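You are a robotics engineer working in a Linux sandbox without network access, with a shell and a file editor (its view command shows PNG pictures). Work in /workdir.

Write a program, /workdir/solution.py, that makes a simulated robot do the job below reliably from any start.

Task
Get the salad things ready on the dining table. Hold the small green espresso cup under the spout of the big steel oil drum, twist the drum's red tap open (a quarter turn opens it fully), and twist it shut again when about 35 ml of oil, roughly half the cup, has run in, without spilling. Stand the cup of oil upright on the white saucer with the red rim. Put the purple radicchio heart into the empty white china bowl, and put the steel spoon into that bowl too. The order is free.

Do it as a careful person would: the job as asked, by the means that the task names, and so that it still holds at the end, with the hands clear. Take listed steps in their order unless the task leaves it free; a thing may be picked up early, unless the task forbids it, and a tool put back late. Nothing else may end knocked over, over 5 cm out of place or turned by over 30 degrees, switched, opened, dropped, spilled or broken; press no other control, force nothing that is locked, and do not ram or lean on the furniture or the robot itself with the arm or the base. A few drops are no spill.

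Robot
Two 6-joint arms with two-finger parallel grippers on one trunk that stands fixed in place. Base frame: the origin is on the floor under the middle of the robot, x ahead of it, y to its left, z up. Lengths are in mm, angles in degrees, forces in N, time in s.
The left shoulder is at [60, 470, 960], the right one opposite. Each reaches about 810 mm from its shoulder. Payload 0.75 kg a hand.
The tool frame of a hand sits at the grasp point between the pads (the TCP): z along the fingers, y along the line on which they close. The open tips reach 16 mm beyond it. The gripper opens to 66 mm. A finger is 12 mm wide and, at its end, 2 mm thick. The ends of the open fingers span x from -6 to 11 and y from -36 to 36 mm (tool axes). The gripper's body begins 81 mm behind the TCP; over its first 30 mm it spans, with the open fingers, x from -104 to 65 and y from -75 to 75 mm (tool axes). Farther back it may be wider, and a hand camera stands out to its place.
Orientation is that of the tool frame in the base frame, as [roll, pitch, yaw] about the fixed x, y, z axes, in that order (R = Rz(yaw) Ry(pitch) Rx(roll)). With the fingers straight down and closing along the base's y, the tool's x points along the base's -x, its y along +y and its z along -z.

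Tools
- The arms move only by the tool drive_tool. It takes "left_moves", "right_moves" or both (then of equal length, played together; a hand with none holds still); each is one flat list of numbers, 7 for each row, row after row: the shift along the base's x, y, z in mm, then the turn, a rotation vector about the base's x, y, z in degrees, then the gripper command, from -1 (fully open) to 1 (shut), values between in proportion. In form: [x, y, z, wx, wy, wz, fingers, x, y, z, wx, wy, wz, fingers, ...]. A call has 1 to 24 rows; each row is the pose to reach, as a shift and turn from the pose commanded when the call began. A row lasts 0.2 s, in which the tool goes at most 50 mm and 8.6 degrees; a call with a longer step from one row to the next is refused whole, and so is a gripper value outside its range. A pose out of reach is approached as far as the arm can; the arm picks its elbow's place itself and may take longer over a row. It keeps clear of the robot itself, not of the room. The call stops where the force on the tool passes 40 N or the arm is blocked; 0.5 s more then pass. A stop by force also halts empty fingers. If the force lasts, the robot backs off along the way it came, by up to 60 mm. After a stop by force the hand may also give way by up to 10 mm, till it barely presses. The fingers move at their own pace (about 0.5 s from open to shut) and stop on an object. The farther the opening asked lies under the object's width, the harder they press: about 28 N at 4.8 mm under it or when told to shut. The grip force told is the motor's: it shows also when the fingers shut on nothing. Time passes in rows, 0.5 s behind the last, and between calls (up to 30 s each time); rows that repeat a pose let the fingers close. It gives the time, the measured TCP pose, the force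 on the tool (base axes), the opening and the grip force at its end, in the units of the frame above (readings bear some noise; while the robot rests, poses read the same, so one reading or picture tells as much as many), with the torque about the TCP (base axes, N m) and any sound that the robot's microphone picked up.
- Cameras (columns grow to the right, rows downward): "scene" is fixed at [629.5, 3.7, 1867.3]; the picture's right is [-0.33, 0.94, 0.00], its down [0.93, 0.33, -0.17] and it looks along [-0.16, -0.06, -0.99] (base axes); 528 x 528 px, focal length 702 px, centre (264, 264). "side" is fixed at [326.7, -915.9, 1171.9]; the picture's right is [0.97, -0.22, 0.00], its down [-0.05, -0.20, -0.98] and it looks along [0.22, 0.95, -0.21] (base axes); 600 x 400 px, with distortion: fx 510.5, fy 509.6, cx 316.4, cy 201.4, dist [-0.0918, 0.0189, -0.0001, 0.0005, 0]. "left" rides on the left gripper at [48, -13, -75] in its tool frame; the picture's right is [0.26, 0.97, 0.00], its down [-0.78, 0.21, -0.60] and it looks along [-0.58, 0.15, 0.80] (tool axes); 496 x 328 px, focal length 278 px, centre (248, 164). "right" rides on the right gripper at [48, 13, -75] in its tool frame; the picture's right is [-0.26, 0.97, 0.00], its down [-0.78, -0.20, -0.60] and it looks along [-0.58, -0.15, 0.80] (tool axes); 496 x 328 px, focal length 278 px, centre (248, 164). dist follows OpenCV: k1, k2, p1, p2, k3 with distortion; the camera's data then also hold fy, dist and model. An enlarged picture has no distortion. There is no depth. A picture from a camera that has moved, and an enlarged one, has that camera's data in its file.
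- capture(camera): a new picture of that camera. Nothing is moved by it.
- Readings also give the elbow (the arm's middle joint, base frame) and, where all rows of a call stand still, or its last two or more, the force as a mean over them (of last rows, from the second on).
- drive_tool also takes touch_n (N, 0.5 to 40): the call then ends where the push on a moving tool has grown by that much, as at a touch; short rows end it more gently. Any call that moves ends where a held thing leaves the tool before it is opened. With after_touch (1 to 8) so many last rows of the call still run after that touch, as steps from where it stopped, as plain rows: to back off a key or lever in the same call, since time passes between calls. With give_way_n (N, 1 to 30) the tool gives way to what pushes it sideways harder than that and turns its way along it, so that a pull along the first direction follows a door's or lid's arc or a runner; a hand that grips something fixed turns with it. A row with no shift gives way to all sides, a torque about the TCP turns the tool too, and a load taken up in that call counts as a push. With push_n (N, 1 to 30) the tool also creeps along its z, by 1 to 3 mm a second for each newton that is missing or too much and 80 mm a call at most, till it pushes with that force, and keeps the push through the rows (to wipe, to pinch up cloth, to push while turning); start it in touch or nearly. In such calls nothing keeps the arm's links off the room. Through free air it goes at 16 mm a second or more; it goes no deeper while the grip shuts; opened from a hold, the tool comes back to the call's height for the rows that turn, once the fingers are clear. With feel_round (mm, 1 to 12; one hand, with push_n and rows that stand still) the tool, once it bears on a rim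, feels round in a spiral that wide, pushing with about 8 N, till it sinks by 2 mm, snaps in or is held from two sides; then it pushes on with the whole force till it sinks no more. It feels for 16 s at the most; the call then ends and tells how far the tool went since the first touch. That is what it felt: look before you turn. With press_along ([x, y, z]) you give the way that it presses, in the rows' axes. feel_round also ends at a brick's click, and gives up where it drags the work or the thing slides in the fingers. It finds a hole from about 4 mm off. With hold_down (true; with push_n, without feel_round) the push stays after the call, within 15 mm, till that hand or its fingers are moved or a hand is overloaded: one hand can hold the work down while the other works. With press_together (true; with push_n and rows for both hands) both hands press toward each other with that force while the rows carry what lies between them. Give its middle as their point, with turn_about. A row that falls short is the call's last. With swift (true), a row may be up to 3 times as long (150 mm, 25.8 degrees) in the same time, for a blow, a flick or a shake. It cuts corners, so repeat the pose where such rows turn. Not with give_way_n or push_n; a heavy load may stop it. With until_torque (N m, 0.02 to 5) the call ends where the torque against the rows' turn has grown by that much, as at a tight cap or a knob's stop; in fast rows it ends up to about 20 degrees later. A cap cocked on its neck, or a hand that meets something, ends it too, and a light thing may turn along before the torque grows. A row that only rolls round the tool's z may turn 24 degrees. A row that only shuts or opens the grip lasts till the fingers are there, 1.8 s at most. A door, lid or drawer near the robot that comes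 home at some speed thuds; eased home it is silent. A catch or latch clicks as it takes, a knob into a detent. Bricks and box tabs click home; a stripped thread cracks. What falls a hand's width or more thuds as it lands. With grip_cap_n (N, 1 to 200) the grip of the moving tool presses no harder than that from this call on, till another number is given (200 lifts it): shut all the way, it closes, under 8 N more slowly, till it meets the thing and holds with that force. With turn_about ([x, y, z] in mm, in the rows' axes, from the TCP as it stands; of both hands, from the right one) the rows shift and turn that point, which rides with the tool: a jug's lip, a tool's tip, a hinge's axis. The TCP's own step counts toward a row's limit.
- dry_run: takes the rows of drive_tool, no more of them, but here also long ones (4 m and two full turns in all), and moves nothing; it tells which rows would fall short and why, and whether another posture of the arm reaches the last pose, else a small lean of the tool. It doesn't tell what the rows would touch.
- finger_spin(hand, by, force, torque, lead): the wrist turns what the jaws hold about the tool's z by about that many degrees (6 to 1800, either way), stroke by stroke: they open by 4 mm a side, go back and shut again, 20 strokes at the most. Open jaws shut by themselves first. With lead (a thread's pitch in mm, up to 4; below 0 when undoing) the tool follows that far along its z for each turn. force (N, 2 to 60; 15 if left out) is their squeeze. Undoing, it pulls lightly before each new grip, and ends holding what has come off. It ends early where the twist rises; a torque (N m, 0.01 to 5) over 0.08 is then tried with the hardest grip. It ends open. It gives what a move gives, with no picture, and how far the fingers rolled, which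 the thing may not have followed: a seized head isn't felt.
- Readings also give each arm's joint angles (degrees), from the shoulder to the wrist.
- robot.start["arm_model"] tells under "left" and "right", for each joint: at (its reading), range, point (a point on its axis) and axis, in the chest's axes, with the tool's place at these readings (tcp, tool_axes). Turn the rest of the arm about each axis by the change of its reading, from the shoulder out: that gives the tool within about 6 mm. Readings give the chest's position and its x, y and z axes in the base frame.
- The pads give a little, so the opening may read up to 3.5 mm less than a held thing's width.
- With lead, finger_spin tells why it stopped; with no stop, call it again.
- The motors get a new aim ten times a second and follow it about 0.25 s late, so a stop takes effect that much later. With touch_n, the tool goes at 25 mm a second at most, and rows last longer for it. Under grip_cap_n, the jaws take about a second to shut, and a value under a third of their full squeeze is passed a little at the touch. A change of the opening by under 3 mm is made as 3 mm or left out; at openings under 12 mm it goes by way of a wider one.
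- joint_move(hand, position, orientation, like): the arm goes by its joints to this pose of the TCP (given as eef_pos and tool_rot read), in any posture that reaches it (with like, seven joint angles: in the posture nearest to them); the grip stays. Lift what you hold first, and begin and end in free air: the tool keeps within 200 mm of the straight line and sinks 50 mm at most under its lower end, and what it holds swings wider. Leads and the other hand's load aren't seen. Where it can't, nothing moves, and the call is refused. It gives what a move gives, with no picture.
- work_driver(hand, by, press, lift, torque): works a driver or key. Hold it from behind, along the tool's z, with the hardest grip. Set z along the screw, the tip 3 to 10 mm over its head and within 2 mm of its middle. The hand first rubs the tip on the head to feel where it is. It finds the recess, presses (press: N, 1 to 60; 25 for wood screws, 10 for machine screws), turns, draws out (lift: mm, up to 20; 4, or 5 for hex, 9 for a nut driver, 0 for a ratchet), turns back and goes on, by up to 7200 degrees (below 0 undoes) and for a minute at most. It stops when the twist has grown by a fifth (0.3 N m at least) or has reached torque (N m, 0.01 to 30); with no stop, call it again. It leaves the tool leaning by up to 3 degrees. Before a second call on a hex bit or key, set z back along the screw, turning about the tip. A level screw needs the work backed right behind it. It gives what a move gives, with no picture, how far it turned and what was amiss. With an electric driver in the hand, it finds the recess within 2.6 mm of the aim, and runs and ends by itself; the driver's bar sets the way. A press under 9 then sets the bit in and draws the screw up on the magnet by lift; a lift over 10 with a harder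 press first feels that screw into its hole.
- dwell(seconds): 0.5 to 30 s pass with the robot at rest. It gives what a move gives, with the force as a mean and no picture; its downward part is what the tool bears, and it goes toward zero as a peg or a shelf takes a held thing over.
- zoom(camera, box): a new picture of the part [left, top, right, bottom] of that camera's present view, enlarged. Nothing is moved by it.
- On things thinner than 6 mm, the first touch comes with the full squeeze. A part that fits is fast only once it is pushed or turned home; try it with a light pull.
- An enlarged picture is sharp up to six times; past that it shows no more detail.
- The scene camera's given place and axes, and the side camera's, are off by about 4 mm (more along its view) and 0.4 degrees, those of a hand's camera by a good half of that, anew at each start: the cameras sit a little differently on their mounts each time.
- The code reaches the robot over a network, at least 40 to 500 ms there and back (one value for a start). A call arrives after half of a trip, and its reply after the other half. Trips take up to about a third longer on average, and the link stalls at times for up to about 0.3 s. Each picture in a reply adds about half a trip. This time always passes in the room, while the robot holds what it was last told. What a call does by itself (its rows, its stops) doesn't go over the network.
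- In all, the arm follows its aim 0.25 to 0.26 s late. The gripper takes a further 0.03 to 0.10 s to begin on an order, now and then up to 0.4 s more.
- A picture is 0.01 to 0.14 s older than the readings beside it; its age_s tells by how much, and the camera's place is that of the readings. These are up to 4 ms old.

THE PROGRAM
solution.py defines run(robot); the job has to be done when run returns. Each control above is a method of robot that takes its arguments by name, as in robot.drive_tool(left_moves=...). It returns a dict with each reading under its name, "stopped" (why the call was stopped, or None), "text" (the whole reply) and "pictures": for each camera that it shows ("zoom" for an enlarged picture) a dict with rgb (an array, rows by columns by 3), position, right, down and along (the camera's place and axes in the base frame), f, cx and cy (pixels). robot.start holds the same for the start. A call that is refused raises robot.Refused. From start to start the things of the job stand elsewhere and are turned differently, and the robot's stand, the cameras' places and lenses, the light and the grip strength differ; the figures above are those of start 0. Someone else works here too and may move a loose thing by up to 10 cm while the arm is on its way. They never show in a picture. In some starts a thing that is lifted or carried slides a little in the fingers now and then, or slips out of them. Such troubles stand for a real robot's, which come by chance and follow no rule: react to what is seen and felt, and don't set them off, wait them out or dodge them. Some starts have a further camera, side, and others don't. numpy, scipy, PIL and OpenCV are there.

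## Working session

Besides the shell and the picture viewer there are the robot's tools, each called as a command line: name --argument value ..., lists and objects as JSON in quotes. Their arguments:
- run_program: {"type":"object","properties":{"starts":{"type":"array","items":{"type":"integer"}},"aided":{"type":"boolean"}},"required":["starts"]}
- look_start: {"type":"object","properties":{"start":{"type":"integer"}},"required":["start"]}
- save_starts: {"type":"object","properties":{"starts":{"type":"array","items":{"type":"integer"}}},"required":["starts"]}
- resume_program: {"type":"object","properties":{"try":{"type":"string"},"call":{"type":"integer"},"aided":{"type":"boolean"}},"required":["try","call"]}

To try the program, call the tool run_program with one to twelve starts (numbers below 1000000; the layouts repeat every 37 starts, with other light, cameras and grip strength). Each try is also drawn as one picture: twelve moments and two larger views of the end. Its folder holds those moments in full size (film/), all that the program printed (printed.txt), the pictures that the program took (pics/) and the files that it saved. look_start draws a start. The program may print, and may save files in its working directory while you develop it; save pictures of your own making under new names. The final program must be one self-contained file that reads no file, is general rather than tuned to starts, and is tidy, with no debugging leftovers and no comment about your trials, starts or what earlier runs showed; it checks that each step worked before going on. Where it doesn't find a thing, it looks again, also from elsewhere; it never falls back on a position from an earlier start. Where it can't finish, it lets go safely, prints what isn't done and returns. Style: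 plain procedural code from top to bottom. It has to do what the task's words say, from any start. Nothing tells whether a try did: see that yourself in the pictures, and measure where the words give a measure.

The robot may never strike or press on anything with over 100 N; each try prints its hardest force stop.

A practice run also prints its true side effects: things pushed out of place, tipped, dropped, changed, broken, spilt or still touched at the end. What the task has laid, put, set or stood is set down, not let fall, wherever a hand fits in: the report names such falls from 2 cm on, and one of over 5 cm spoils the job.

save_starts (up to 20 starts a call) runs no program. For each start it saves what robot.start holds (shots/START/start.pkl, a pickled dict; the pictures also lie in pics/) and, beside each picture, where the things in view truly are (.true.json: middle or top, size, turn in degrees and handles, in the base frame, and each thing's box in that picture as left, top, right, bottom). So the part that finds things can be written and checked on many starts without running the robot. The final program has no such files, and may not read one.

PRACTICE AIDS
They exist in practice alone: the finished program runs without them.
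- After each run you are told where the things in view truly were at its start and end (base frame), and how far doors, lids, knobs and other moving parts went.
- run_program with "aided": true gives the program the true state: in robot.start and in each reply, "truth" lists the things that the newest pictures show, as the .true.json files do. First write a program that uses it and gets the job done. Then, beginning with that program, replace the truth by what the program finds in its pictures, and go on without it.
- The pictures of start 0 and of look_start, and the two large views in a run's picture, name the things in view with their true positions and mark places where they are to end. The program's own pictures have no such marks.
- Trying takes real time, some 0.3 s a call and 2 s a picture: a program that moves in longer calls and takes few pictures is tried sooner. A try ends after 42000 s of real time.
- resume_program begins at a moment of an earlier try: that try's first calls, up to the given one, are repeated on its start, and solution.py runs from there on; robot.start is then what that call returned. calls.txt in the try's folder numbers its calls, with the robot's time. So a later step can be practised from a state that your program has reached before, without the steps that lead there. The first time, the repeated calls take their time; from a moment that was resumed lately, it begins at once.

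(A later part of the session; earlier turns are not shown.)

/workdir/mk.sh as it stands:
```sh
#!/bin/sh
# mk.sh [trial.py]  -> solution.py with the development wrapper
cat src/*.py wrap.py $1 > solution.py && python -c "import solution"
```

```bash
cd /workdir; cat src/d_handle.py src/f_run.py
```

```text
# Handling

LOOKOUTS = (("right", 45.0), ("right", 22.0), ("left", -48.0))
SPOON = np.vstack([SPOON_HEAD[::4] + [0, 0, 3], [[63, 0, -4]], np.linspace([26, 0, 6], [-94, 0, -7], 13)])

# The grip force, the least and the most opening of a good hold, and the shape that the hand then carries.
# A spoon that rolls onto its edge is held well, though the fingers then read as shut.
HOLDS = {"spoon": (20.0, -5.0, 12.0, SPOON), "radicchio": (6.0, 42.0, 64.5, RADICCHIO[::5]),
         "cup": (15.0, 48.5, 57.0, CUP_BODY[::3])}


def holding(hand):
    arm = arms[hand]
    return len(arm["load"]) > 0 and arm["gap"] > arm["held_gap"] - 18


def find(robot, name):
    """Look for a thing where it last was, then all over the table: from above, and failing that from the hands."""
    last = things.pop(name, None)
    if last is not None and seen_from_above(robot, name, last):
        return
    free = [hand for hand in arms if not holding(hand)]
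    for hand in free:
        park(robot, hand)
    if any(seen_from_above(robot, name, x) for x, _ in search_table(look(robot, "scene"), name)):
        return
    for hand, heading in [lookout for lookout in LOOKOUTS if lookout[0] in free]:
        travel(robot, hand, arm_joints(hand, SHOULDER[hand] + 430 * level(heading) + 50 * UP, tool_axes(heading, 90.0)))
        picture = look(robot, hand)
        x, quality = next(search_table(picture, name))
        park(robot, hand)
        if seen_from_above(robot, name, x):
            return
        if quality > MODELS[name]["sure"]:
            things[name] = upright(x[:3], handle_yaw(picture, x) if name == "cup" else x[3])
            return
    raise Unfinished(f"the {name} was not found")


def survey(robot, names):
    """Note where these things stand now; false if one is missing."""
    for name in names:
        try:
            find(robot, name)
        except Unfinished:
            continue
    return all(name in things for name in names)


def carried(tcp, axes, before, after):
    """A tool pose moved along with a thing."""
    return placed(local(tcp, before), after), axes_of(after) @ axes_of(before).T @ axes


def back_away(robot, hand, by):
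    tcp, axes = pose(hand)
    return move(robot, hand, tcp + by * way_out(axes), free=False)


def view_pose(tcp, axes, x, z, pitch=0.0):
    """A pose from which to look at a grasp: pitched about the closing line, with the grasp point at x, z in its frame."""
    axes = axes @ euler("Y", pitch)
    return tcp - axes @ [x, 0, z], axes


def close_in(robot, hand, name, tcp, axes, views):
    """Look at a thing from each view in turn; gives the planned grasp as the arm must read it.

    The scene camera has to confirm the thing's place, or a move of it would pass for an error of the arm.
    """
    seen = things[name]
    first, first_axes = view_pose(tcp, axes, *views[0])
    travel(robot, hand, arm_joints(hand, first + 45 * way_out(first_axes), first_axes))
    for view, reach in zip(views, (45.0, 15.0)):
        if not move(robot, hand, *view_pose(*carried(tcp, axes, things[name], seen), *view), width=WIDE):
            return None
        seen, quality = find_near(look(robot, hand), CLOSE_UPS[name], seen, reach)
        if quality < CLOSE_UPS[name]["sure"] or (view is views[0] and not has_stayed(robot, name)):
            return None
    return carried(tcp, axes, things[name], seen)


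def touch_down(robot, hand, depth):
    """Sink by up to depth until the hand, or what it holds, bears on something; then ease off."""
    tcp, axes = pose(hand)
    for sunk in np.arange(8.0, depth + 8.0, 6.0):
        before = arms[hand]["tcp"][2]
        moved = follow(robot, hand, line(hand, tcp - sunk * UP, axes, 3.0), free=False)
        if not moved or (sunk > 8 and arms[hand]["tcp"][2] > max(tcp[2] - sunk + 5.5, before - 2.5)):
            follow(robot, hand, [arms[hand]["joints"]] * 2, free=False)
            return True
    return False


def grip(robot, hand, name, tcp, axes):
    """Shut the fingers on a thing at a planned grasp; if the opening fits, it becomes the hand's load."""
    arm = arms[hand]
    force, least, most, shape = HOLDS[name]
    if not least < set_fingers(robot, hand, 0.0, 8, grip_cap_n=force) < most:
        return False
    arm.update(load=(placed(shape, things.pop(name)) - tcp) @ axes, held_gap=arm["gap"],
               bias=(arm["tcp"] - tcp, axes.T @ arm["axes"]))
    return True


def as_read(hand, tcp, axes):
    """What the arm must read to be at a true pose, going by what it read when it gripped its load."""
    shift, twist = arms[hand]["bias"]
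    return tcp + shift, axes @ twist


def let_go(robot, hand, width=WIDE, by=70.0):
    set_fingers(robot, hand, width)
    arms[hand]["load"] = NOTHING
    back_away(robot, hand, by)


def tipped_cup(robot):
    """The held cup's pose if it has slid and tipped so far toward the hand that it might not stand."""
    tcp, axes = pose("left")
    picture = look(robot, "left")
    guesses = [np.r_[tcp - 20 * UP + ahead * axes[:, 2], 0, -tilt * axes[:2, 1]]
               for ahead in range(-14, 22, 7) for tilt in range(-10, 61, 10)]
    cup = search(picture, MODELS["cup"], guesses, 25.0, 1.2)
    cup, quality = fit(picture, MODELS["cup"], cup, cup, [10, 10, 10, 0.1, 15, 15])
    return cup if quality > 0.6 and length(cup[4:]) > 24 else None


def put_down(robot, hand):
    """Set down what the hand still holds, where it is and the cup upright, and take the hand away."""
    if holding(hand):
        cup = tipped_cup(robot) if hand == "left" else None
        if cup is not None:
            move(robot, hand, *carried(*pose(hand), cup, upright(cup[:3] + 8 * UP)), step=10.0)
        touch_down(robot, hand, 250.0)
    let_go(robot, hand)
    park(robot, hand)


# The spoon and the radicchio

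SPOON_OPENING = 34.0
SPOON_VIEW = (-78.0, 105.0)


def radicchio_grasp():
    """The radicchio barely fits between the fingers, and it pops out unless their tips get past its middle."""
    radicchio = things["radicchio"]

    def grasp(heading, dip, roll, short, high):
        axes = tool_axes(heading, dip, roll)
        return radicchio[:3] - short[..., None] * axes[..., 2] + high[..., None] * UP, axes

    def cost(heading, dip, roll, short, high):
        tcp, axes = grasp(heading, dip, roll, short, high)
        width = 2 * length(axes[..., 1] @ axes_of(radicchio) * RADICCHIO_RADII)
        crowd = sum(crowding(spread(hand_points(WIDE), tcp - back * axes[..., 2], axes), ["radicchio"], 15.0)
                    for back in (0, 50))
        return (crowd + strain("right", tcp - 0.5 * short[..., None] * axes[..., 2], axes)
                + 25 * np.maximum(width - 59.5, 0) ** 2 + 4 * short ** 2 + 4 * high ** 2
                + 0.02 * (roll ** 2 + (dip - 60) ** 2))

    bearing = heading_of(radicchio[:3] - SHOULDER["right"])
    return grasp(*best_of(cost, [(bearing - 60, bearing + 60), (20, 80), (-40, 40), (0, 16), (0, 8)])[0])


def pick_radicchio(robot):
    tcp, axes = radicchio_grasp()
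    goal = close_in(robot, "right", "radicchio", tcp, axes, [(-8, 58), (-3, 26)])
    return goal and move(robot, "right", *goal, step=8.0, free=False) and grip(robot, "right", "radicchio", tcp, axes)


def spoon_grasp():
    """The spoon is taken by its neck, near its centre of mass, so that it is least apt to swing in the fingers."""
    spoon = things["spoon"]

    def grasp(along, lean, sideways, flip):
        axes = euler("ZXY", spoon[3] + 180.0 * (flip > 0), sideways, 180 + lean)
        return placed([0, 0, 4], spoon) + along[..., None] * level(spoon[3]) - 5 * axes[..., 2], axes

    def cost(along, lean, sideways, flip):
        tcp, axes = grasp(along, lean, sideways, flip)
        return (crowding(spread(hand_points(SPOON_OPENING), tcp, axes), ["spoon"]) + strain("right", tcp + 30 * UP, axes)
                + strain("right", tcp + 10 * unit((tcp - SHOULDER["right"]) * [1, 1, 0]), axes)
                + strain("right", *view_pose(tcp, axes, *SPOON_VIEW)) + 0.003 * arm_joints("right", tcp, axes)[..., 6] ** 2
                + (along - 9) ** 2 + 0.1 * lean ** 2 + 0.3 * sideways ** 2)

    return grasp(*best_of(cost, [(-30, 14), (-45, 45), (-35, 35), (-1, 1)])[0])


def spoon_view(tcp, axes):
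    """The camera looks down as steeply as the reach allows: at a grazing angle it misjudges the distance."""
    pitches = np.arange(0.0, 55.0, 2.0)
    tcps, frames = view_pose(tcp, axes, *SPOON_VIEW, pitches)
    cost = (strain("right", tcps + 45 * way_out(frames), frames) + crowding(spread(hand_points(WIDE), tcps, frames))
            + 500 * np.maximum(frames[:, 2] @ [-0.6, 0, 0.8], -0.9))
    return (*SPOON_VIEW, pitches[cost.argmin()])


def pick_spoon(robot):
    """The fingertips go down to the table, and stay there as they close even if the hand leans to one side."""
    tcp, axes = spoon_grasp()
    goal = close_in(robot, "right", "spoon", tcp, axes, [spoon_view(tcp, axes)])
    return (goal and move(robot, "right", goal[0] + 35 * UP, goal[1], width=SPOON_OPENING)
            and move(robot, "right", goal[0] + 10 * UP, goal[1], step=10.0, free=False) and touch_down(robot, "right", 32.0)
            and move(robot, "right", pose("right")[0] - 9 * abs(axes[2, 1]) * UP, width=SPOON_OPENING - 18, free=False)
            and grip(robot, "right", "spoon", tcp, axes))


def place_in_bowl(name, width):
    """The pose that holds the load lowest in the bowl, its heavy end first, with the hand clear of everything.

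    The load would be inside even if it had swung down, and the spoon's handle is kept out of the radicchio's way.
    """
    load, bowl, radicchio = arms["right"]["load"], things["bowl"], things.get("radicchio")
    kept_free = np.inf if radicchio is None else radicchio[:2] - 70 * unit(radicchio[:2] - SHOULDER["right"][:2])

    def release(heading, dip, roll, x, y, z):
        axes = tool_axes(heading, dip, roll)
        return bowl[:3] + np.stack([x, y, z], -1) - axes @ load.mean(0), axes

    def cost(heading, dip, roll, x, y, z):
        tcp, axes = release(heading, dip, roll, x, y, z)
        held, read = spread(load, tcp, axes), as_read("right", tcp, axes)
        return (4 * crowding(spread(hand_points(width), tcp, axes), room=13.0) + strain("right", *read)
                + 0.4 * np.maximum(48 - arm_joints("right", *read)[..., 3], 0) ** 2
                + 20 * crowding(held, room=3.0) + 10 * crowding(held + 25 * way_out(axes)[:, None], room=5.0)
                + 0.2 * np.maximum(length((tcp + 100 * axes[..., 2] - bowl[:3])[:, :2]) - 60, 0) ** 2 * (name == "spoon")
                + 0.1 * (x ** 2 + y ** 2) + 0.002 * roll ** 2 + 0.4 * (z + 54) ** 2 + 6 * z
                + 0.1 * np.maximum(160 - length(held[:, -1, :2] - kept_free), 0) ** 2
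                + 3 * held[:, :10, 2].mean(-1) * (name == "spoon"))

    bearing = heading_of(bowl[:3] - SHOULDER["right"])
    bounds = [(bearing - 50, bearing + 50), (15, 90), (-170, 170), (-55, 55), (-55, 55), (-65, 15)]
    return release(*best_of(cost, bounds)[0])


def lower_into_bowl(robot, name, width):
    """Carry the load over the bowl, make sure that the bowl is still there, and lower the load into it."""
    for _ in range(3):
        if not (back_away(robot, "right", 60.0) and holding("right")):
            return False
        bowl = things["bowl"]
        tcp, axes = as_read("right", *place_in_bowl(name, width))
        if not (travel(robot, "right", arm_joints("right", tcp + 85 * way_out(axes), axes)) and holding("right")):
            return False
        find(robot, "bowl")
        if length(things["bowl"][:3] - bowl[:3]) < 8:
            arrived = move(robot, "right", tcp + 20 * UP, axes, step=12.0, free=False)
            touch_down(robot, "right", 18.0)
            return arrived
    return False


def lies_in_bowl(robot, name):
    find(robot, "bowl")
    bowl, usual = things["bowl"], MODELS[name]
    picture = look(robot, "scene", bowl[:3], 170.0)
    picture["seen"] &= behind(picture, placed(ring(76, -7), bowl))
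    models, slopes, sunk = ([usual, SPOON_ON_EDGE], (10, 22, 34), 24) if name == "spoon" else ([usual], (0,), 40)
    guesses = [np.r_[bowl[:3] - sunk * UP, yaw, slope * level(yaw + 90)[:2]] for yaw in usual["yaws"] for slope in slopes]
    for model in models:
        x = search(picture, model, guesses, 62.0, 1.2, -UP)
        x, quality = fit(picture, model, x, x, [5, 5, 0.1, 10, 5, 5])
        if quality > 0.35:
            things[name] = x
            return True
    return False


def put_in_bowl(robot, name):
    pick, width = (pick_spoon, SPOON_OPENING) if name == "spoon" else (pick_radicchio, WIDE)
    find(robot, "bowl")
    for _ in range(8):
        find(robot, name)
        picked = pick(robot)
        if picked and not lower_into_bowl(robot, name, width) and holding("right"):
            touch_down(robot, "right", 250.0)
        let_go(robot, "right", width, 85.0)
        park(robot, "right")
        if picked and lies_in_bowl(robot, name):
            return
    raise Unfinished(f"the {name} could not be held")


# The job

def get_ready(robot):
    things.clear()
    doubted.clear()
    oil.update(ml=0.0, seconds=0.0, lever=None)
    for hand in SHOULDER:
        arms[hand] = dict(width=WIDE, load=NOTHING, sag=USUAL_SAG, bias=(np.zeros(3), np.eye(3)))
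    take_readings(robot.start)
    for hand, arm in arms.items():
        arm["aim"] = arm["joints"] - arm["sag"]
        swing_to(robot, hand, PARKED)
        park(robot, hand)


def attempt(robot, failure, step, *arguments):
    try:
        step(robot, *arguments)
    except (Unfinished, robot.Refused) as reason:
        print(f"Not done: {failure} ({reason}).")
        for hand in arms:
            if len(arms[hand]["load"]):
                put_down(robot, hand)
            park(robot, hand)


def run(robot):
    get_ready(robot)
    survey(robot, MODELS)
    attempt(robot, "the spoon is not in the bowl", put_in_bowl, "spoon")
    survey(robot, ["saucer", "cup"])
    attempt(robot, "the radicchio is not in the bowl", put_in_bowl, "radicchio")
    survey(robot, ["saucer"])
    attempt(robot, "the cup is not half full of oil", fill_cup)
    attempt(robot, "the cup is not on the saucer", serve_cup)
    attempt(robot, "the tap is open", check_tap)
```

```bash
cd /workdir; cat wrap.py; cat src/b_vision.py
```

```text
# ---- development wrapper ----
import traceback, time as _time
from PIL import Image
np.set_printoptions(precision=1,suppress=True,linewidth=220)
NAMES={'cup':'espresso cup','saucer':'saucer','radicchio':'radicchio heart','bowl':'china bowl','spoon':'spoon','lever':'oil tap'}
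D={'n':0,'t':0,'T':{},'k':0}
def true_pose(n):
    t=D['T'].get(NAMES[n])
    if t is None: return None
    c=np.array(t['centre'],float); yaw=t.get('yaw',0)
    if n=='cup': c=c-11*level(yaw)
    if n=='saucer': c[2]=803
    if n=='bowl': c[2]=864
    if n=='radicchio': yaw+=90
    if n=='lever': c=np.array([*t['pivot'][:2],904.]); yaw=225+t['now']
    return np.r_[c,wrap(yaw),t.get('tilt',0),0]
def say(*a):
    with open('log.txt','a') as f: print(f"[{D['n']} {D['t']:.0f}s]",*a,file=f)
class Proxy:
    def __init__(s,r): s.r=r; s.start=D['start']=r.start; s.Refused=r.Refused; s.note(r.start)
    def note(s,rep):
        D['t']=rep.get('clock',D['t'])
        if 'left_force' in rep: D['rep']=rep
        for t in rep.get('truth') or []: D['T'][t['name']]=t
    def __getattr__(s,k):
        def f(**kw):
            D['n']+=1
            try: rep=getattr(s.r,k)(**kw)
            except s.Refused as e: say('REFUSED',k,str(e)[:300]); raise
            s.note(rep)
            if rep.get('stopped'): say('STOPPED',k,rep['stopped'])
            if 'out of reach' in rep.get('text',''): say('SHORT',[l for l in rep['text'].split('\n') if 'out of reach' in l])
            if k in ('drive_tool','dry_run','joint_move'):
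                with open('text.txt','a') as f: f.write(f"[{D['n']}] {rep.get('text')}\n")
            for key in rep:
                if 'sound' in key and rep[key]: say('SOUND',rep[key])
            return rep
        return f
def overlay(tag,p,model,x,size=260):
    rad=size_of(model)+20
    v=facing(p,x[:3],rad,2*rad/size); im=np.clip(v['rgb'],0,255).astype(np.uint8); im[~v['seen']]=im[~v['seen']]//2+np.uint8([0,0,70])
    for a in project(v,placed(contour(v,model,x)[0],x)): cv2.circle(im,(int(a.real),int(a.imag)),1,(0,255,255),-1)
    D['k']+=1; Image.fromarray(cv2.resize(im,(size,size))).save(f"o{D['n']:03d}_{D['k']:02d}_{tag}.png")
def hook(name,after):
    f=globals()[name]
    def g(*a,**k):
        r=f(*a,**k); after(r,*a,**k); return r
    globals()[name]=g
def diff(x,n):
    t=true_pose(n)
    return '' if t is None else f'true {t[:5]} err {x[:3]-t[:3]}'
def _near(r,p,m,*a,**k):
    n=([n for n in MODELS if MODELS[n]['shade']==m['shade'].split()[-1] and n!='saucer']+['cup'])[0]; say('near',n,r[0],f'q{r[1]:.2f}',diff(r[0],n)); overlay(n,p,m,r[0])
hook('find_near',_near)
def _table(r,p,n,c,reach,grain):
    if reach<400 or r[1]<.5: say('top',n,r[0][:4],f'q{r[1]:.2f}',diff(r[0],n))
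    if reach<400 and r[1]<.8: overlay('top'+n,p,MODELS[n],r[0])
hook('find_on_table',_table)
def hdr(axes): return Rotation.from_matrix(axes).as_euler('ZYZ',degrees=True)-[0,90,0]
def _follow(r,robot,hand,path,*a,**k):
    t,R=arm_pose(hand,path[-1]); A=arms[hand]
    say(' ',hand[0],len(path),'at',A['tcp'],hdr(A['axes']).round(),'err',A['tcp']-t,f"rot {length(turn_of(A['axes']@R.T)):.1f} gap {A['gap']:.1f}",'q',A['joints'].round()[[0,1,3,4,5,6]],'F',np.round(D['rep'][hand+'_force']),'sag',A['sag'][[1,3]],'' if r else 'STOP')
hook('follow',_follow)
hook('grip',lambda r,robot,hand,n,*a: say('grip',n,r,arms[hand]['gap'],'bias',arms[hand].get('bias',[0])[0]))
hook('touch_down',lambda r,*a: say('touch',r))
hook('lies_in_bowl',lambda r,robot,n: say('in bowl',n,r,things.get(n),D['T'].get(NAMES[n])))
hook('stands_on_saucer',lambda r,robot: say('on saucer',r,things.get('cup'),D['T'].get(NAMES['cup'])))
hook('straddle',lambda r,*a: say('straddle',r))
hook('has_stayed',lambda r,robot,n: say('stayed',n,r))
hook('rear_up',lambda r,*a: say('REAR UP'))
hook('lever_angle',lambda r,*a: say('lever angle',round(r,1)))
hook('turn_cup',lambda r,*a: say('TURNED CUP'))
hook('fit',lambda r,p,m,x,g,doubt,*a: say('bowlfit',r[0],f'q{r[1]:.2f}') if list(doubt)==[5,5,0.1,10,5,5] else None)
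hook('fit',lambda r,p,m,x,g,doubt,*a: (say('TILTFIT',r[0],f'q{r[1]:.2f}'),overlay('tilt',p,m,r[0]),keep('tilt',p)) if list(doubt)==[10,10,10,0.1,15,15] else None)
hook('fork_slant',lambda r: say('slant',r))
def _oil(r,p,cup):
    e=local(p['position'],cup)-25*UP
    say('OIL',round(r,1),cup,f'elev {np.degrees(np.arctan2(e[2],length(e[:2]))):.0f}',D['T'].get(NAMES['cup'])); overlay('oil',p,CUP_RIM,cup,400); keep('oil',p)
hook('oil_in',_oil)
hook('twist_tap',lambda r,robot,lv,sl,h: say('twist',h,r))
hook('feel_lever',lambda r,*a: say('felt',r,'scene',things['lever'],'true',true_pose('lever')))
hook('cup_is_off',lambda r,*a: say('cup is off',r,local(true_pose('cup')[:3],true_pose('lever')) if true_pose('cup') is not None else ''))
def _swivel(r,robot,hand,q,offs,*a):
    A=arms[hand]; say('  swivel',hand[0],np.array(offs),f'-> {r:.1f}','at',A['tcp'],f"gap {A['gap']:.1f}",'dq',(A['joints']-q).round(2).tolist(),'F',np.round(D['rep'][hand+'_force']),'tap',(D['T'].get('oil tap') or {}).get('now'),(D['T'].get('oil tap') or {}).get('pivot'))
hook('swivel',_swivel)
_run=run
def run(robot):
    try: (globals().get('trial') or _run)(Proxy(robot))
    except Exception: say(traceback.format_exc()); print('CRASH',traceback.format_exc()[-300:])
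    say('end')
import pickle
def dump(tag):
    pickle.dump((arms,things,D['start'],oil),open(f"state_{D['n']:03d}_{tag}.pkl",'wb'))
def restore(robot,path):
    import glob
    f=glob.glob('/workdir/runs/'+path+'*.pkl')[0]
    a,t,s,o=pickle.load(open(f,'rb')); oil.update(o); arms.update(a); things.update(t); robot.start=D['start']=s; D['n']=int(f.split('state_')[1][:3])
for _n in ('survey','put_in_bowl','pick_cup','stand_beside_spout','hold_under_spout','work_tap','fill_cup','feel_lever','measure_oil'):
    if _n in globals(): hook(_n,lambda r,*a,_n=_n,**k: dump(_n))
def keep(tag,p):
    pickle.dump((p,dict(D['T']),dict(things),{h:dict(arms[h]) for h in arms}),open(f"k{D['n']:03d}_{tag}.pkl",'wb'))


# Seeing

def solid_of(profile):
    return np.vstack([ring(radius, z) for radius, z in profile])


def rounded_box(xs, half_width, half_height):
    return np.vstack([grid((xs[0] + a, xs[1] - a), (b - half_width, half_width - b), (c - half_height, half_height - c))
                      for a, b, c in 1.5 * (1 - np.eye(3))])


CUP_BODY = solid_of([(16.5, -26), (24.3, -10.4), (26.2, 7), (27.4, 24.5), (26.3, 26)])
CUP_MOUTH = ring(24.8, 25.3)
RADICCHIO_RADII = np.array([37.0, 29.5, 27.0])
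RADICCHIO = solid_of([(np.cos(a), np.sin(a)) for a in np.linspace(-1.5, 1.5, 13)]) * RADICCHIO_RADII
SPOON_HEAD = ring(1, 0) * [31.5, 19.5, 0] + [63, 0, 5]
SPOON_HANDLE = np.array([[x, side * half, z] for side in (-1, 1)
                         for x, half, z in ((-94, 2, -7), (-88, 6, -6), (-26, 4.5, -1), (26, 2.7, 6))])
LEVER = rounded_box((-6, 53), 6, 6)
DRUM = np.vstack([grid((-330, -60), (-135, 135), (-114, -64)), ring(131, 235) - [193, 0, 0]])

# For each thing: the height of its origin, the shade that sets it off, the yaws to try, the share of its outline
# that must be seen, how far its yaw and tilt may be fitted, and its convex parts. A part's sign says whether it has
# more or less of that shade than what is around it.
MODELS = {
    "lever": dict(z=TABLE + 114, shade="red", yaws=range(140, 310, 6), sure=0.8, loose=(10, 1), parts=[(LEVER, 1)]),
    "bowl": dict(z=TABLE + 74, shade="light", yaws=[0], sure=0.6, loose=(0.1, 3), slack=2.0,
                 parts=[(ring(95, 0), 1), (ring(100, 0), -1)]),
    "saucer": dict(z=TABLE + 13, shade="red", yaws=[0], sure=0.6, loose=(0.1, 3),
                   parts=[(ring(55.5, 0), 1), (ring(51, 0), -1)]),
    "radicchio": dict(z=TABLE + 26, shade="purple", yaws=range(0, 180, 20), sure=0.7, loose=(1, 0.1), slack=2.0,
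                      parts=[(RADICCHIO, 1)]),
    "cup": dict(z=TABLE + 26, shade="green", yaws=[0], sure=0.6, loose=(0.1, 4), parts=[(CUP_BODY, 1), (CUP_MOUTH, -1)]),
    "spoon": dict(z=TABLE + 9, shade="any", yaws=range(0, 360, 3), sure=0.72, loose=(10, 0.1),
                  parts=[(SPOON_HEAD, 1), (SPOON_HANDLE, 1)]),
}
CLOSE_UPS = dict(MODELS, spoon=dict(MODELS["spoon"], sure=0.55),
                 cup=dict(MODELS["cup"], shade="flat green", sure=0.75, parts=[(CUP_BODY, 1)]))
SPOON_ON_EDGE = dict(MODELS["spoon"], parts=[(SPOON_HEAD * [1, 0.3, 1], 1), (SPOON_HANDLE * [1, 0.3, 1], 1)])
CUP_RIM = dict(shade="green", loose=(0.1, 6), slack=0.7, parts=[(CUP_MOUTH, -1), (ring(27.6, 24.8), 1)])


def project(picture, points):
    d = points - picture["position"]
    depth = np.maximum(d @ picture["along"], 1.0)
    return (picture["cx"] + 1j * picture["cy"]) + picture["f"] * (d @ picture["right"] + 1j * (d @ picture["down"])) / depth


def sample(image, pixels):
    """An image's values at pixels, which are given as column + 1j * row."""
    at = (pixels - 0.5 - 0.5j).reshape(len(pixels), -1).astype(np.complex64)
    return cv2.remap(image.astype(np.float32), at.real, at.imag, cv2.INTER_LINEAR).reshape(pixels.shape + image.shape[2:])


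def hull_of(pixels):
    return cv2.convexHull(np.c_[pixels.real, pixels.imag].astype(np.float32), returnPoints=False)[:, 0]


def behind(picture, points, margin=0.0):
    """The pixels that a convex body covers; the margin is an angle in radians."""
    pixels = project(picture, points)
    corners = pixels[hull_of(pixels)]
    free = np.ones(picture["rgb"].shape[:2], np.uint8)
    cv2.fillConvexPoly(free, np.clip(np.c_[corners.real, corners.imag], -9999, 9999).astype(np.int32), 0)
    return cv2.distanceTransform(free, cv2.DIST_L2, 3) <= margin * picture["f"]


def facing(picture, centre, radius, grain, along=None):
    """The picture redrawn around a point, at grain mm a pixel, looking at that point or along a given direction."""
    along = unit(centre - picture["position"]) if along is None else along
    right = unit(picture["right"] - along * (picture["right"] @ along))
    size = int(2 * radius / grain)
    view = dict(position=picture["position"], along=along, right=right, down=np.cross(along, right),
                f=(centre - picture["position"]) @ along / grain, cx=0.0, cy=0.0)
    middle = size * (0.5 + 0.5j) - project(view, centre)
    view.update(cx=middle.real, cy=middle.imag)
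    rows, columns = np.mgrid[:size, :size] + 0.5
    rays = along * view["f"] + (columns - view["cx"])[..., None] * right + (rows - view["cy"])[..., None] * view["down"]
    source = project(picture, picture["position"] + rays)
    blur = max(0.5 * picture["f"] / view["f"], 0.4)
    view["rgb"] = sample(cv2.GaussianBlur(picture["rgb"].astype(np.float32), (0, 0), blur), source)
    view["seen"] = cv2.erode(sample(picture["seen"], source), np.ones((5, 5))) > 0.99
    return view


def redness(rgb):
    """Well above zero for red, well below for green, near zero for wood, cloth, china and steel."""
    return (rgb @ [1.0, -2.0, 1.0]) / (cv2.GaussianBlur(rgb.sum(-1), (0, 0), 6.0) + 30.0)


def purpleness(rgb):
    return np.clip(np.minimum(rgb @ [1.0, -1.0, 0.0], rgb @ [0.5, -2.5, 2.0]) / (rgb.sum(-1) + 60.0), 0.0, 0.07) * 12


def edges(view, shade, blur):
    """Edge strength, up to 1, and direction as complex numbers; for any shade the direction is doubled."""
    rgb = view["rgb"]
    red = redness(rgb)
    layers = {"red": 6 * red, "green": 9 * np.maximum(-red, -0.02), "flat green": 9 * np.clip(-red, -0.02, 0.15),
              "purple": purpleness(rgb), "light": 2 * np.log(rgb.mean(-1) + 20), "any": np.log(rgb + 20)}[shade]
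    down, right = np.gradient(np.atleast_3d(cv2.GaussianBlur(layers, (0, 0), blur)), axis=(0, 1))
    slope = (right + 1j * down) * blur / 0.12
    slope = (slope ** 2).sum(-1) if shade == "any" else slope[..., 0] * np.abs(slope[..., 0])
    return view["seen"] * slope / (np.abs(slope) + 1)


def contour(view, model, x, count=60):
    """Points of the model's outline in its own frame, with their normals in the picture and the edges they expect."""
    points, normals, signs = [], [], []
    for part, sign in model["parts"]:
        corners = part[hull_of(project(view, placed(part, x)))]
        corners = np.vstack([corners, corners[:1]])
        sides = np.diff(project(view, placed(corners, x)))
        run = np.r_[0, np.cumsum(np.abs(sides))]
        at = (np.arange(count) + 0.5) * run[-1] / count
        points.append(np.stack([np.interp(at, run, column) for column in corners.T], -1))
        normals.append(np.exp(1j * np.angle(-1j * sides))[np.searchsorted(run, at) - 1])
        signs.append(np.full(count, -sign))
    normals = np.concatenate(normals)
    return np.vstack(points), normals, normals ** 2 if model["shade"] == "any" else normals * np.concatenate(signs)


def size_of(model):
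    return max(length(part).max() for part, _ in model["parts"])


def search(picture, model, guesses, reach, grain, along=None):
    """Slide the outline of each guessed pose across the picture by up to reach; the pose that fits best."""
    view = facing(picture, guesses[0][:3], reach + size_of(model) + 10, grain, along)
    field = edges(view, model["shade"], 1.0).astype(np.complex64)
    half = int(1.2 * size_of(model) / grain) + 2
    rows, columns = np.indices(field.shape)
    best = (-1.0, guesses[0])
    for x in guesses:
        points, _, expected = contour(view, model, x)
        origin = project(view, x[:3])
        offsets = project(view, placed(points, x)) - origin
        kernel = np.zeros((2 * half + 1,) * 2, np.complex64)
        cells = half - np.round([offsets.imag, offsets.real]).astype(int).clip(-half, half)
        np.add.at(kernel, tuple(cells), expected.conj())
        shifts = (columns + 1j * rows + 0.5 + 0.5j - origin) * ((x[:3] - view["position"]) @ view["along"]) / view["f"]
        scores = np.where(np.abs(shifts) <= reach, fftconvolve(field, kernel, "same").real / len(points), -1)
        shift = shifts.flat[scores.argmax()]
        if scores.max() > best[0]:
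            best = (scores.max(), np.r_[x[:3] + shift.real * view["right"] + shift.imag * view["down"], x[3:]])
    return best[1]


def fit(picture, model, x, guess, doubt, grain=0.5):
    """Draw the outline onto the nearest edges; gives the pose and the share of the outline that edges confirm."""
    view = facing(picture, x[:3], size_of(model) + 15, grain)
    field = edges(view, model["shade"], 1.4)
    slack = model.get("slack", 1.0)
    for reach in (4.0, 2.5, 1.5, 1.2):
        points, normals, expected = contour(view, model, x)
        offsets = np.arange(-reach * slack, reach * slack + 0.01, 0.1) / grain
        pixels = project(view, placed(points, x))[:, None] + offsets * normals[:, None]
        found = sample(np.dstack([field.real, field.imag]), pixels) @ [1, 1j]
        strength = (found * expected.conj()[:, None]).real
        weights = np.maximum(strength / (1.001 - np.abs(found)), 0) ** 3 + 1e-9
        targets = (pixels * weights).sum(1) / weights.sum(1)
        clear = strength.max(1) > 0.25

        def residuals(trial):
            off = ((project(view, placed(points, trial)) - targets) / normals).real * grain / (0.3 * reach * slack)
            return np.r_[clear * np.sign(off) * np.sqrt(np.log1p(off ** 2)), (trial - guess) / doubt]

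        x = least_squares(residuals, x, x_scale=doubt, max_nfev=12).x
    seen = sample(view["seen"], project(view, placed(points, x))) > 0.5
    return x, clear.sum() / max(seen.sum(), 0.45 * len(seen))


def find_on_table(picture, name, centre, reach, grain):
    """An upright thing near a point and at its height, in a picture from above; what no arm reaches is a lookalike."""
    model = MODELS[name]
    guesses = [upright(centre[:3], yaw) for yaw in model["yaws"]]
    x = search(picture, model, guesses, reach, grain, -UP)
    x, quality = fit(picture, model, x, x, [5, 5, 0.1, 10, 0.1, 0.1])
    return x, quality * any(length(x[:2] - shoulder[:2]) < 860 for shoulder in SHOULDER.values())


def find_near(picture, model, guess, reach):
    """A thing that a hand camera sees near where it is expected; a shiny one shows no true size, so its height is kept."""
    yaw, tilt = model["loose"]
    shiny = model["shade"] == "any"
    turns = range(-3 * int(yaw / 3), int(yaw) + 1, 3)
    sight = unit(guess[:3] - picture["position"])
    depths = [0] if shiny else reach / 5 * np.array([0, -1, 1, -2, 2, -3, 3])
    guesses = [guess + np.r_[sight * depth, by, 0, 0] for depth in depths for by in turns]
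    x = search(picture, model, guesses, reach, 1.2, -UP if shiny else None)
    return fit(picture, model, x, np.r_[x[:4], guess[4:]], [10, 10, 0.1 if shiny else 10, yaw, tilt, tilt])


def handle_yaw(picture, cup):
    yaws = np.arange(0.0, 360.0, 3.0)
    points = np.stack([cup[:3] + radius * level(yaws) + z * UP for radius, z in ((38, 18), (42, 16), (46, 12))])
    view = facing(picture, cup[:3], 60.0, 0.7)
    return yaws[sample(redness(view["rgb"]), project(view, points)).sum(0).argmin()]


def look(robot, camera, centre=None, radius=None, whole=None):
    """A new picture, or an enlarged one of a ball of space in a whole picture; what hands or drum cover is unseen."""
    if centre is None:
        picture = robot.capture(camera=camera)["pictures"][camera]
    else:
        whole = whole or robot.start["pictures"][camera]
        rows, columns = whole["rgb"].shape[:2]
        half = min(whole["f"] * radius / ((centre - whole["position"]) @ whole["along"]), rows / 2, columns / 2)
        middle = project(whole, centre)
        middle = np.clip([middle.real, middle.imag], half, [columns - half, rows - half])
        picture = robot.zoom(camera=camera, box=np.r_[middle - half, middle + half].astype(int).tolist())["pictures"]["zoom"]
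    picture = {key: np.asarray(picture[key]) for key in ("rgb", "position", "right", "down", "along", "f", "cx", "cy")}
    if camera == "scene":
        parts = [spread(part, arm["tcp"] - arm["bias"][0], arm["axes"])
                 for arm in arms.values() for part in hand_parts(arm["gap"])]
        parts += [placed(DRUM, things["lever"])] if "lever" in things else []
        covers = [behind(picture, part, 0.006) for part in parts if centre is None or part[:, 2].max() > centre[2]]
    else:
        covers = [behind(picture, spread(part, *pose(camera)), 0.03) for part in hand_parts(arms[camera]["gap"])[:2]]
    picture["seen"] = ~np.any(covers, 0)
    return picture


def table_space():
    """Corners of the space over the table in front of the drum; until the tap is found, of all the arms can reach."""
    if "lever" in things:
        return placed(grid((-70, 310), (-250, 480), (-114, -60)), things["lever"])
    return grid((250, 900), (-350, 350), (TABLE, TABLE + 120))


def search_table(picture, name):
    """Places of a thing in a picture of the table, the likeliest first, each with its quality."""
    taken = [placed(DRUM if other == "lever" else MODELS[other]["parts"][0][0], things[other]) for other in things]
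    seen = picture["seen"] & behind(picture, table_space())
    middle = np.r_[table_space().mean(0)[:2], MODELS[name]["z"]]
    for _ in range(3):
        seen &= ~np.any([behind(picture, points, 0.005) for points in taken], 0)
        x, quality = find_on_table(dict(picture, seen=seen), name, middle, 400.0, 1.6)
        taken = [placed(MODELS[name]["parts"][0][0], x)]
        yield x, quality


def from_above(robot, name, guess, sure=None):
    """A thing's pose, if the scene camera shows it near a guess."""
    size = size_of(MODELS[name])
    picture = look(robot, "scene", guess[:3], 1.7 * size + 10)
    x, quality = find_on_table(picture, name, guess, 0.7 * size, 1.0)
    if quality < (sure or MODELS[name]["sure"]):
        return None
    return upright(x[:3], handle_yaw(picture, x) if name == "cup" else x[3])


def seen_from_above(robot, name, guess):
    x = from_above(robot, name, guess)
    if x is not None:
        things[name] = x
    return x is not None


def has_stayed(robot, name):
    """Whether a thing is still where it was. The hand may be hiding it, so only the first doubt counts."""
    if name in doubted:
        return True
    x = from_above(robot, name, things[name], 0.5)
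    if x is None or length(x[:2] - things[name][:2]) > 8:
        doubted.add(name)
    return name not in doubted
```

```bash
cd /workdir; ls runs | sed 's/.*_start//' | sort -n | uniq | tr '\n' ' '; df -h /workdir | tail -1
```

```text
0 1 3 7 10 12 14 15 26 27 28 29 30 31 32 33 34 35 36 37 38 39 40 41 42 43 44 45 46 47 48 49 50 51 52 53 54 55 56 57 58 59 60 61 62 63 74 75 76 77 78 79 80 81 82 83 84 85 86 87 88 89 90 91 92 93 94 95 96 97 98 99 100 111 112 113 115 116 117 118 119 120 121 122 123 124 125 126 127 128 129 130 131 132 133 134 135 136 137 148 149 150 151 152 153 154 155 156 157 158 159 160 162 164 166 168 170 172 173 174 /dev/vda        252G  7.7G   74G  10% /
```

```bash
cd /workdir; ./mk.sh; tail -3 solution.py
```

```text
    if _n in globals(): hook(_n,lambda r,*a,_n=_n,**k: dump(_n))
def keep(tag,p):
    pickle.dump((p,dict(D['T']),dict(things),{h:dict(arms[h]) for h in arms}),open(f"k{D['n']:03d}_{tag}.pkl",'wb'))
```

run_program --starts '[212,221,249,258,213,214,215,216,217,218,219,220]' --aided true

```text
start 212: the program ran to its end; ended at 320 s after 193 calls; force stops 0; side effects: none; picture: runs/066_start212/film.png
truly, at the start (base frame, mm): espresso cup middle [460.0, 205.0, 816.0], turned 135.0 degrees; saucer middle [410.0, 83.0, 797.0], turned -155.0 degrees; radicchio heart middle [658.0, 35.0, 816.0], turned 135.0 degrees; china bowl middle [700.0, -148.0, 829.0], turned 135.0 degrees; spoon middle [507.0, 4.0, 799.0], turned -126.0 degrees; oil tap middle [592.0, 125.0, 904.0], turned to 0.0 degrees (shut 0.0, open 90.0)
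truly, at the end (base frame, mm): espresso cup middle [411.0, 88.0, 824.0], turned 96.0 degrees; saucer middle [410.0, 83.0, 797.0], turned -155.0 degrees; radicchio heart middle [674.0, -125.0, 826.0], turned 101.0 degrees; china bowl middle [700.0, -150.0, 829.0], turned 135.0 degrees; spoon middle [737.0, -182.0, 843.0], turned 163.0 degrees; oil tap middle [593.0, 125.0, 904.0], turned to 0.0 degrees (shut 0.0, open 90.0); oil drum middle [718.0, 252.0, 1032.0], turned -44.0 degrees; oil drum lid middle [742.0, 277.0, 1214.0], turned -44.0 degrees
truly, parts that move: oil tap turns from 0 (shut) to 90 (open) degrees: 0 at the start, 0 to 0 on the way, 0 at the end

start 221: the program ran to its end; ended at 350 s after 212 calls; force stops 0; side effects: none; picture: runs/066_start221/film.png
truly, at the start (base frame, mm): espresso cup middle [541.0, 20.0, 816.0], turned 142.0 degrees; saucer middle [390.0, -8.0, 797.0], turned -100.0 degrees; radicchio heart middle [658.0, -35.0, 816.0], turned 135.0 degrees; china bowl middle [700.0, -219.0, 829.0], turned 135.0 degrees; spoon middle [523.0, -119.0, 799.0], turned 49.0 degrees; oil tap middle [592.0, 54.0, 904.0], turned to 0.0 degrees (shut 0.0, open 90.0)
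truly, at the end (base frame, mm): espresso cup middle [381.0, -2.0, 824.0], turned 124.0 degrees; saucer middle [390.0, -8.0, 797.0], turned -100.0 degrees; radicchio heart middle [671.0, -204.0, 825.0], turned 73.0 degrees; china bowl middle [698.0, -217.0, 829.0], turned 137.0 degrees; spoon middle [735.0, -243.0, 846.0], turned 128.0 degrees; oil drum middle [717.0, 182.0, 1032.0], turned -44.0 degrees
truly, parts that move: oil tap turns from 0 (shut) to 90 (open) degrees: 0 at the start, 0 to 0.1 on the way, -0 at the end

start 249: the program ran to its end; ended at 495 s after 272 calls; force stops 0; side effects: my cup tipped; spilled 16 ml or g; saucer was pushed out of place; something was spilt; picture: runs/066_start249/film.png
truly, at the start (base frame, mm): espresso cup middle [460.0, 205.0, 816.0], turned 135.0 degrees; saucer middle [410.0, 83.0, 797.0], turned -155.0 degrees; radicchio heart middle [658.0, 35.0, 816.0], turned 135.0 degrees; china bowl middle [700.0, -148.0, 829.0], turned 135.0 degrees; spoon middle [507.0, 4.0, 799.0], turned -126.0 degrees; oil tap middle [592.0, 125.0, 904.0], turned to 0.0 degrees (shut 0.0, open 90.0)
truly, at the end (base frame, mm): espresso cup middle [409.0, 54.0, 814.0], turned 78.0 degrees; saucer middle [334.0, 79.0, 797.0], turned -174.0 degrees; radicchio heart middle [673.0, -160.0, 824.0], turned 101.0 degrees; china bowl middle [702.0, -155.0, 829.0], turned 118.0 degrees; spoon middle [697.0, -131.0, 853.0], turned 121.0 degrees; oil tap middle [592.0, 124.0, 904.0], turned to -0.0 degrees (shut 0.0, open 90.0); oil drum middle [718.0, 251.0, 1032.0], turned -45.0 degrees; oil drum lid middle [742.0, 276.0, 1214.0], turned -45.0 degrees
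truly, parts that move: oil tap turns from 0 (shut) to 90 (open) degrees: 0 at the start, 0 to 0 on the way, -0 at the end
Not done: the cup is not on the saucer (the cup was not found).

start 258: the program ran to its end; ended at 332 s after 197 calls; force stops 0; side effects: none; picture: runs/066_start258/film.png
truly, at the start (base frame, mm): espresso cup middle [541.0, 20.0, 816.0], turned 142.0 degrees; saucer middle [390.0, -8.0, 797.0], turned -100.0 degrees; radicchio heart middle [658.0, -35.0, 816.0], turned 135.0 degrees; china bowl middle [700.0, -219.0, 829.0], turned 135.0 degrees; spoon middle [523.0, -119.0, 799.0], turned 49.0 degrees; oil tap middle [592.0, 54.0, 904.0], turned to 0.0 degrees (shut 0.0, open 90.0)
truly, at the end (base frame, mm): espresso cup middle [385.0, 0.0, 824.0], turned 132.0 degrees; saucer middle [390.0, -8.0, 797.0], turned -100.0 degrees; radicchio heart middle [673.0, -220.0, 829.0], turned 102.0 degrees; china bowl middle [700.0, -219.0, 829.0], turned 135.0 degrees; spoon middle [738.0, -254.0, 847.0], turned 135.0 degrees; oil drum middle [718.0, 181.0, 1032.0], turned -44.0 degrees
truly, parts that move: oil tap turns from 0 (shut) to 90 (open) degrees: 0 at the start, 0 to 0 on the way, -0 at the end

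start 213: the program ran to its end; ended at 368 s after 198 calls; force stops 0; side effects: none; picture: runs/066_start213/film.png
truly, at the start (base frame, mm): espresso cup middle [493.0, 55.0, 816.0], turned 128.0 degrees; saucer middle [361.0, 13.0, 797.0], turned 150.0 degrees; radicchio heart middle [658.0, -35.0, 816.0], turned 135.0 degrees; china bowl middle [700.0, -219.0, 829.0], turned 135.0 degrees; spoon middle [490.0, -127.0, 799.0], turned -60.0 degrees; oil tap middle [592.0, 54.0, 904.0], turned to 0.0 degrees (shut 0.0, open 90.0)
truly, at the end (base frame, mm): espresso cup middle [361.0, 18.0, 824.0], turned 117.0 degrees; saucer middle [361.0, 13.0, 797.0], turned 150.0 degrees; radicchio heart middle [706.0, -205.0, 827.0], turned 149.0 degrees; china bowl middle [696.0, -222.0, 829.0], turned 131.0 degrees; spoon middle [710.0, -270.0, 846.0], turned 136.0 degrees; oil drum middle [717.0, 182.0, 1032.0], turned -44.0 degrees
truly, parts that move: oil tap turns from 0 (shut) to 90 (open) degrees: 0 at the start, 0 to 0 on the way, -0 at the end

start 214: the program ran to its end; ended at 390 s after 202 calls; force stops 0; side effects: none; picture: runs/066_start214/film.png
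truly, at the start (base frame, mm): espresso cup middle [473.0, 90.0, 816.0], turned 128.0 degrees; saucer middle [416.0, -37.0, 797.0], turned -107.0 degrees; radicchio heart middle [658.0, -35.0, 816.0], turned 135.0 degrees; china bowl middle [700.0, -219.0, 829.0], turned 135.0 degrees; spoon middle [516.0, -120.0, 799.0], turned -135.0 degrees; oil tap middle [592.0, 54.0, 904.0], turned to 0.0 degrees (shut 0.0, open 90.0)
truly, at the end (base frame, mm): espresso cup middle [420.0, -30.0, 824.0], turned 103.0 degrees; saucer middle [416.0, -37.0, 797.0], turned -107.0 degrees; radicchio heart middle [668.0, -216.0, 831.0], turned 103.0 degrees; china bowl middle [699.0, -220.0, 829.0], turned 135.0 degrees; spoon middle [733.0, -259.0, 846.0], turned 144.0 degrees; oil drum middle [717.0, 181.0, 1032.0], turned -45.0 degrees
truly, parts that move: oil tap turns from 0 (shut) to 90 (open) degrees: 0 at the start, 0 to 0 on the way, 0 at the end

start 215: the program ran to its end; ended at 359 s after 192 calls; force stops 0; side effects: none; picture: runs/066_start215/film.png
truly, at the start (base frame, mm): espresso cup middle [460.0, 134.0, 816.0], turned 135.0 degrees; saucer middle [395.0, 6.0, 797.0], turned 136.0 degrees; radicchio heart middle [658.0, -35.0, 816.0], turned 135.0 degrees; china bowl middle [700.0, -219.0, 829.0], turned 135.0 degrees; spoon middle [515.0, -52.0, 799.0], turned 37.0 degrees; oil tap middle [592.0, 54.0, 904.0], turned to 0.0 degrees (shut 0.0, open 90.0)
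truly, at the end (base frame, mm): espresso cup middle [398.0, 14.0, 824.0], turned 94.0 degrees; saucer middle [395.0, 6.0, 797.0], turned 136.0 degrees; radicchio heart middle [706.0, -181.0, 840.0], turned 148.0 degrees; china bowl middle [697.0, -218.0, 829.0], turned 135.0 degrees; spoon middle [707.0, -257.0, 839.0], turned 101.0 degrees; oil drum middle [719.0, 181.0, 1032.0], turned -44.0 degrees
truly, parts that move: oil tap turns from 0 (shut) to 90 (open) degrees: 0 at the start, 0 to 0 on the way, -0 at the end

start 216: the program ran to its end; ended at 400 s after 210 calls; force stops 0; side effects: none; picture: runs/066_start216/film.png
truly, at the start (base frame, mm): espresso cup middle [434.0, 124.0, 816.0], turned -125.0 degrees; saucer middle [457.0, -42.0, 797.0], turned 52.0 degrees; radicchio heart middle [658.0, -35.0, 816.0], turned 135.0 degrees; china bowl middle [700.0, -219.0, 829.0], turned 135.0 degrees; spoon middle [516.0, -120.0, 799.0], turned -135.0 degrees; oil tap middle [592.0, 54.0, 904.0], turned to 0.0 degrees (shut 0.0, open 90.0)
truly, at the end (base frame, mm): espresso cup middle [459.0, -55.0, 824.0], turned -97.0 degrees; saucer middle [457.0, -42.0, 797.0], turned 52.0 degrees; radicchio heart middle [662.0, -214.0, 833.0], turned 123.0 degrees; china bowl middle [696.0, -218.0, 829.0], turned 136.0 degrees; spoon middle [727.0, -249.0, 844.0], turned 145.0 degrees; oil drum middle [718.0, 182.0, 1032.0], turned -44.0 degrees
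truly, parts that move: oil tap turns from 0 (shut) to 90 (open) degrees: 0 at the start, 0 to 0 on the way, -0 at the end

start 217: the program ran to its end; ended at 408 s after 231 calls; force stops 0; side effects: none; picture: runs/066_start217/film.png
truly, at the start (base frame, mm): espresso cup middle [542.0, 102.0, 816.0], turned -47.0 degrees; saucer middle [426.0, 33.0, 797.0], turned -135.0 degrees; radicchio heart middle [650.0, -100.0, 816.0], turned -99.0 degrees; china bowl middle [771.0, -219.0, 829.0], turned 135.0 degrees; spoon middle [543.0, -42.0, 799.0], turned -142.0 degrees; oil tap middle [662.0, 55.0, 904.0], turned to 0.0 degrees (shut 0.0, open 90.0)
truly, at the end (base frame, mm): espresso cup middle [431.0, 18.0, 824.0], turned -79.0 degrees; saucer middle [426.0, 33.0, 797.0], turned -135.0 degrees; radicchio heart middle [742.0, -238.0, 825.0], turned -54.0 degrees; china bowl middle [765.0, -221.0, 829.0], turned 137.0 degrees; spoon middle [743.0, -200.0, 848.0], turned 137.0 degrees
truly, parts that move: oil tap turns from 0 (shut) to 90 (open) degrees: 0 at the start, 0 to 0.1 on the way, 0 at the end

start 218: the program ran to its end; ended at 358 s after 191 calls; force stops 0; side effects: none; picture: runs/066_start218/film.png
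truly, at the start (base frame, mm): espresso cup middle [460.0, 134.0, 816.0], turned 135.0 degrees; saucer middle [405.0, 11.0, 797.0], turned -175.0 degrees; radicchio heart middle [658.0, -35.0, 816.0], turned 135.0 degrees; china bowl middle [700.0, -219.0, 829.0], turned 135.0 degrees; spoon middle [543.0, -133.0, 799.0], turned 71.0 degrees; oil tap middle [592.0, 54.0, 904.0], turned to 0.0 degrees (shut 0.0, open 90.0)
truly, at the end (base frame, mm): espresso cup middle [402.0, 20.0, 824.0], turned 95.0 degrees; saucer middle [405.0, 11.0, 797.0], turned -175.0 degrees; radicchio heart middle [727.0, -225.0, 823.0], turned 126.0 degrees; china bowl middle [702.0, -222.0, 829.0], turned 135.0 degrees; spoon middle [712.0, -263.0, 844.0], turned 121.0 degrees; oil drum middle [718.0, 182.0, 1032.0], turned -44.0 degrees
truly, parts that move: oil tap turns from 0 (shut) to 90 (open) degrees: 0 at the start, 0 to 0 on the way, 0 at the end

start 219: the program ran to its end; ended at 377 s after 228 calls; force stops 0; side effects: none; picture: runs/066_start219/film.png
truly, at the start (base frame, mm): espresso cup middle [372.0, 76.0, 816.0], turned -149.0 degrees; saucer middle [426.0, -23.0, 797.0], turned -47.0 degrees; radicchio heart middle [658.0, -35.0, 816.0], turned 135.0 degrees; china bowl middle [700.0, -219.0, 829.0], turned 135.0 degrees; spoon middle [506.0, -108.0, 799.0], turned 40.0 degrees; oil tap middle [592.0, 54.0, 904.0], turned to 0.0 degrees (shut 0.0, open 90.0)
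truly, at the end (base frame, mm): espresso cup middle [428.0, -37.0, 824.0], turned -87.0 degrees; saucer middle [426.0, -23.0, 797.0], turned -47.0 degrees; radicchio heart middle [666.0, -213.0, 835.0], turned 108.0 degrees; china bowl middle [700.0, -220.0, 829.0], turned 134.0 degrees; spoon middle [725.0, -251.0, 844.0], turned 131.0 degrees; oil drum middle [718.0, 181.0, 1032.0], turned -45.0 degrees
truly, parts that move: oil tap turns from 0 (shut) to 90 (open) degrees: 0 at the start, 0 to 0 on the way, -0 at the end

start 220: the program ran to its end; ended at 285 s after 148 calls; force stops 2, the hardest at 40 N; side effects: my cup tipped; picture: runs/066_start220/film.png
truly, at the start (base frame, mm): espresso cup middle [458.0, 111.0, 816.0], turned -50.0 degrees; saucer middle [397.0, -30.0, 797.0], turned 133.0 degrees; radicchio heart middle [658.0, -35.0, 816.0], turned 135.0 degrees; china bowl middle [700.0, -219.0, 829.0], turned 135.0 degrees; spoon middle [519.0, -81.0, 799.0], turned -134.0 degrees; oil tap middle [592.0, 54.0, 904.0], turned to 0.0 degrees (shut 0.0, open 90.0)
truly, at the end (base frame, mm): espresso cup middle [581.0, 96.0, 811.0], turned -117.0 degrees; saucer middle [397.0, -30.0, 797.0], turned 133.0 degrees; radicchio heart middle [665.0, -201.0, 842.0], turned 106.0 degrees; china bowl middle [700.0, -222.0, 829.0], turned 132.0 degrees; spoon middle [726.0, -252.0, 839.0], turned 133.0 degrees; oil drum middle [718.0, 181.0, 1032.0], turned -45.0 degrees
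truly, parts that move: oil tap turns from 0 (shut) to 90 (open) degrees: 0 at the start, 0 to 0 on the way, -0 at the end
Not done: the cup is not half full of oil (the cup was not found).
Not done: the cup is not on the saucer (the cup was not found).
```

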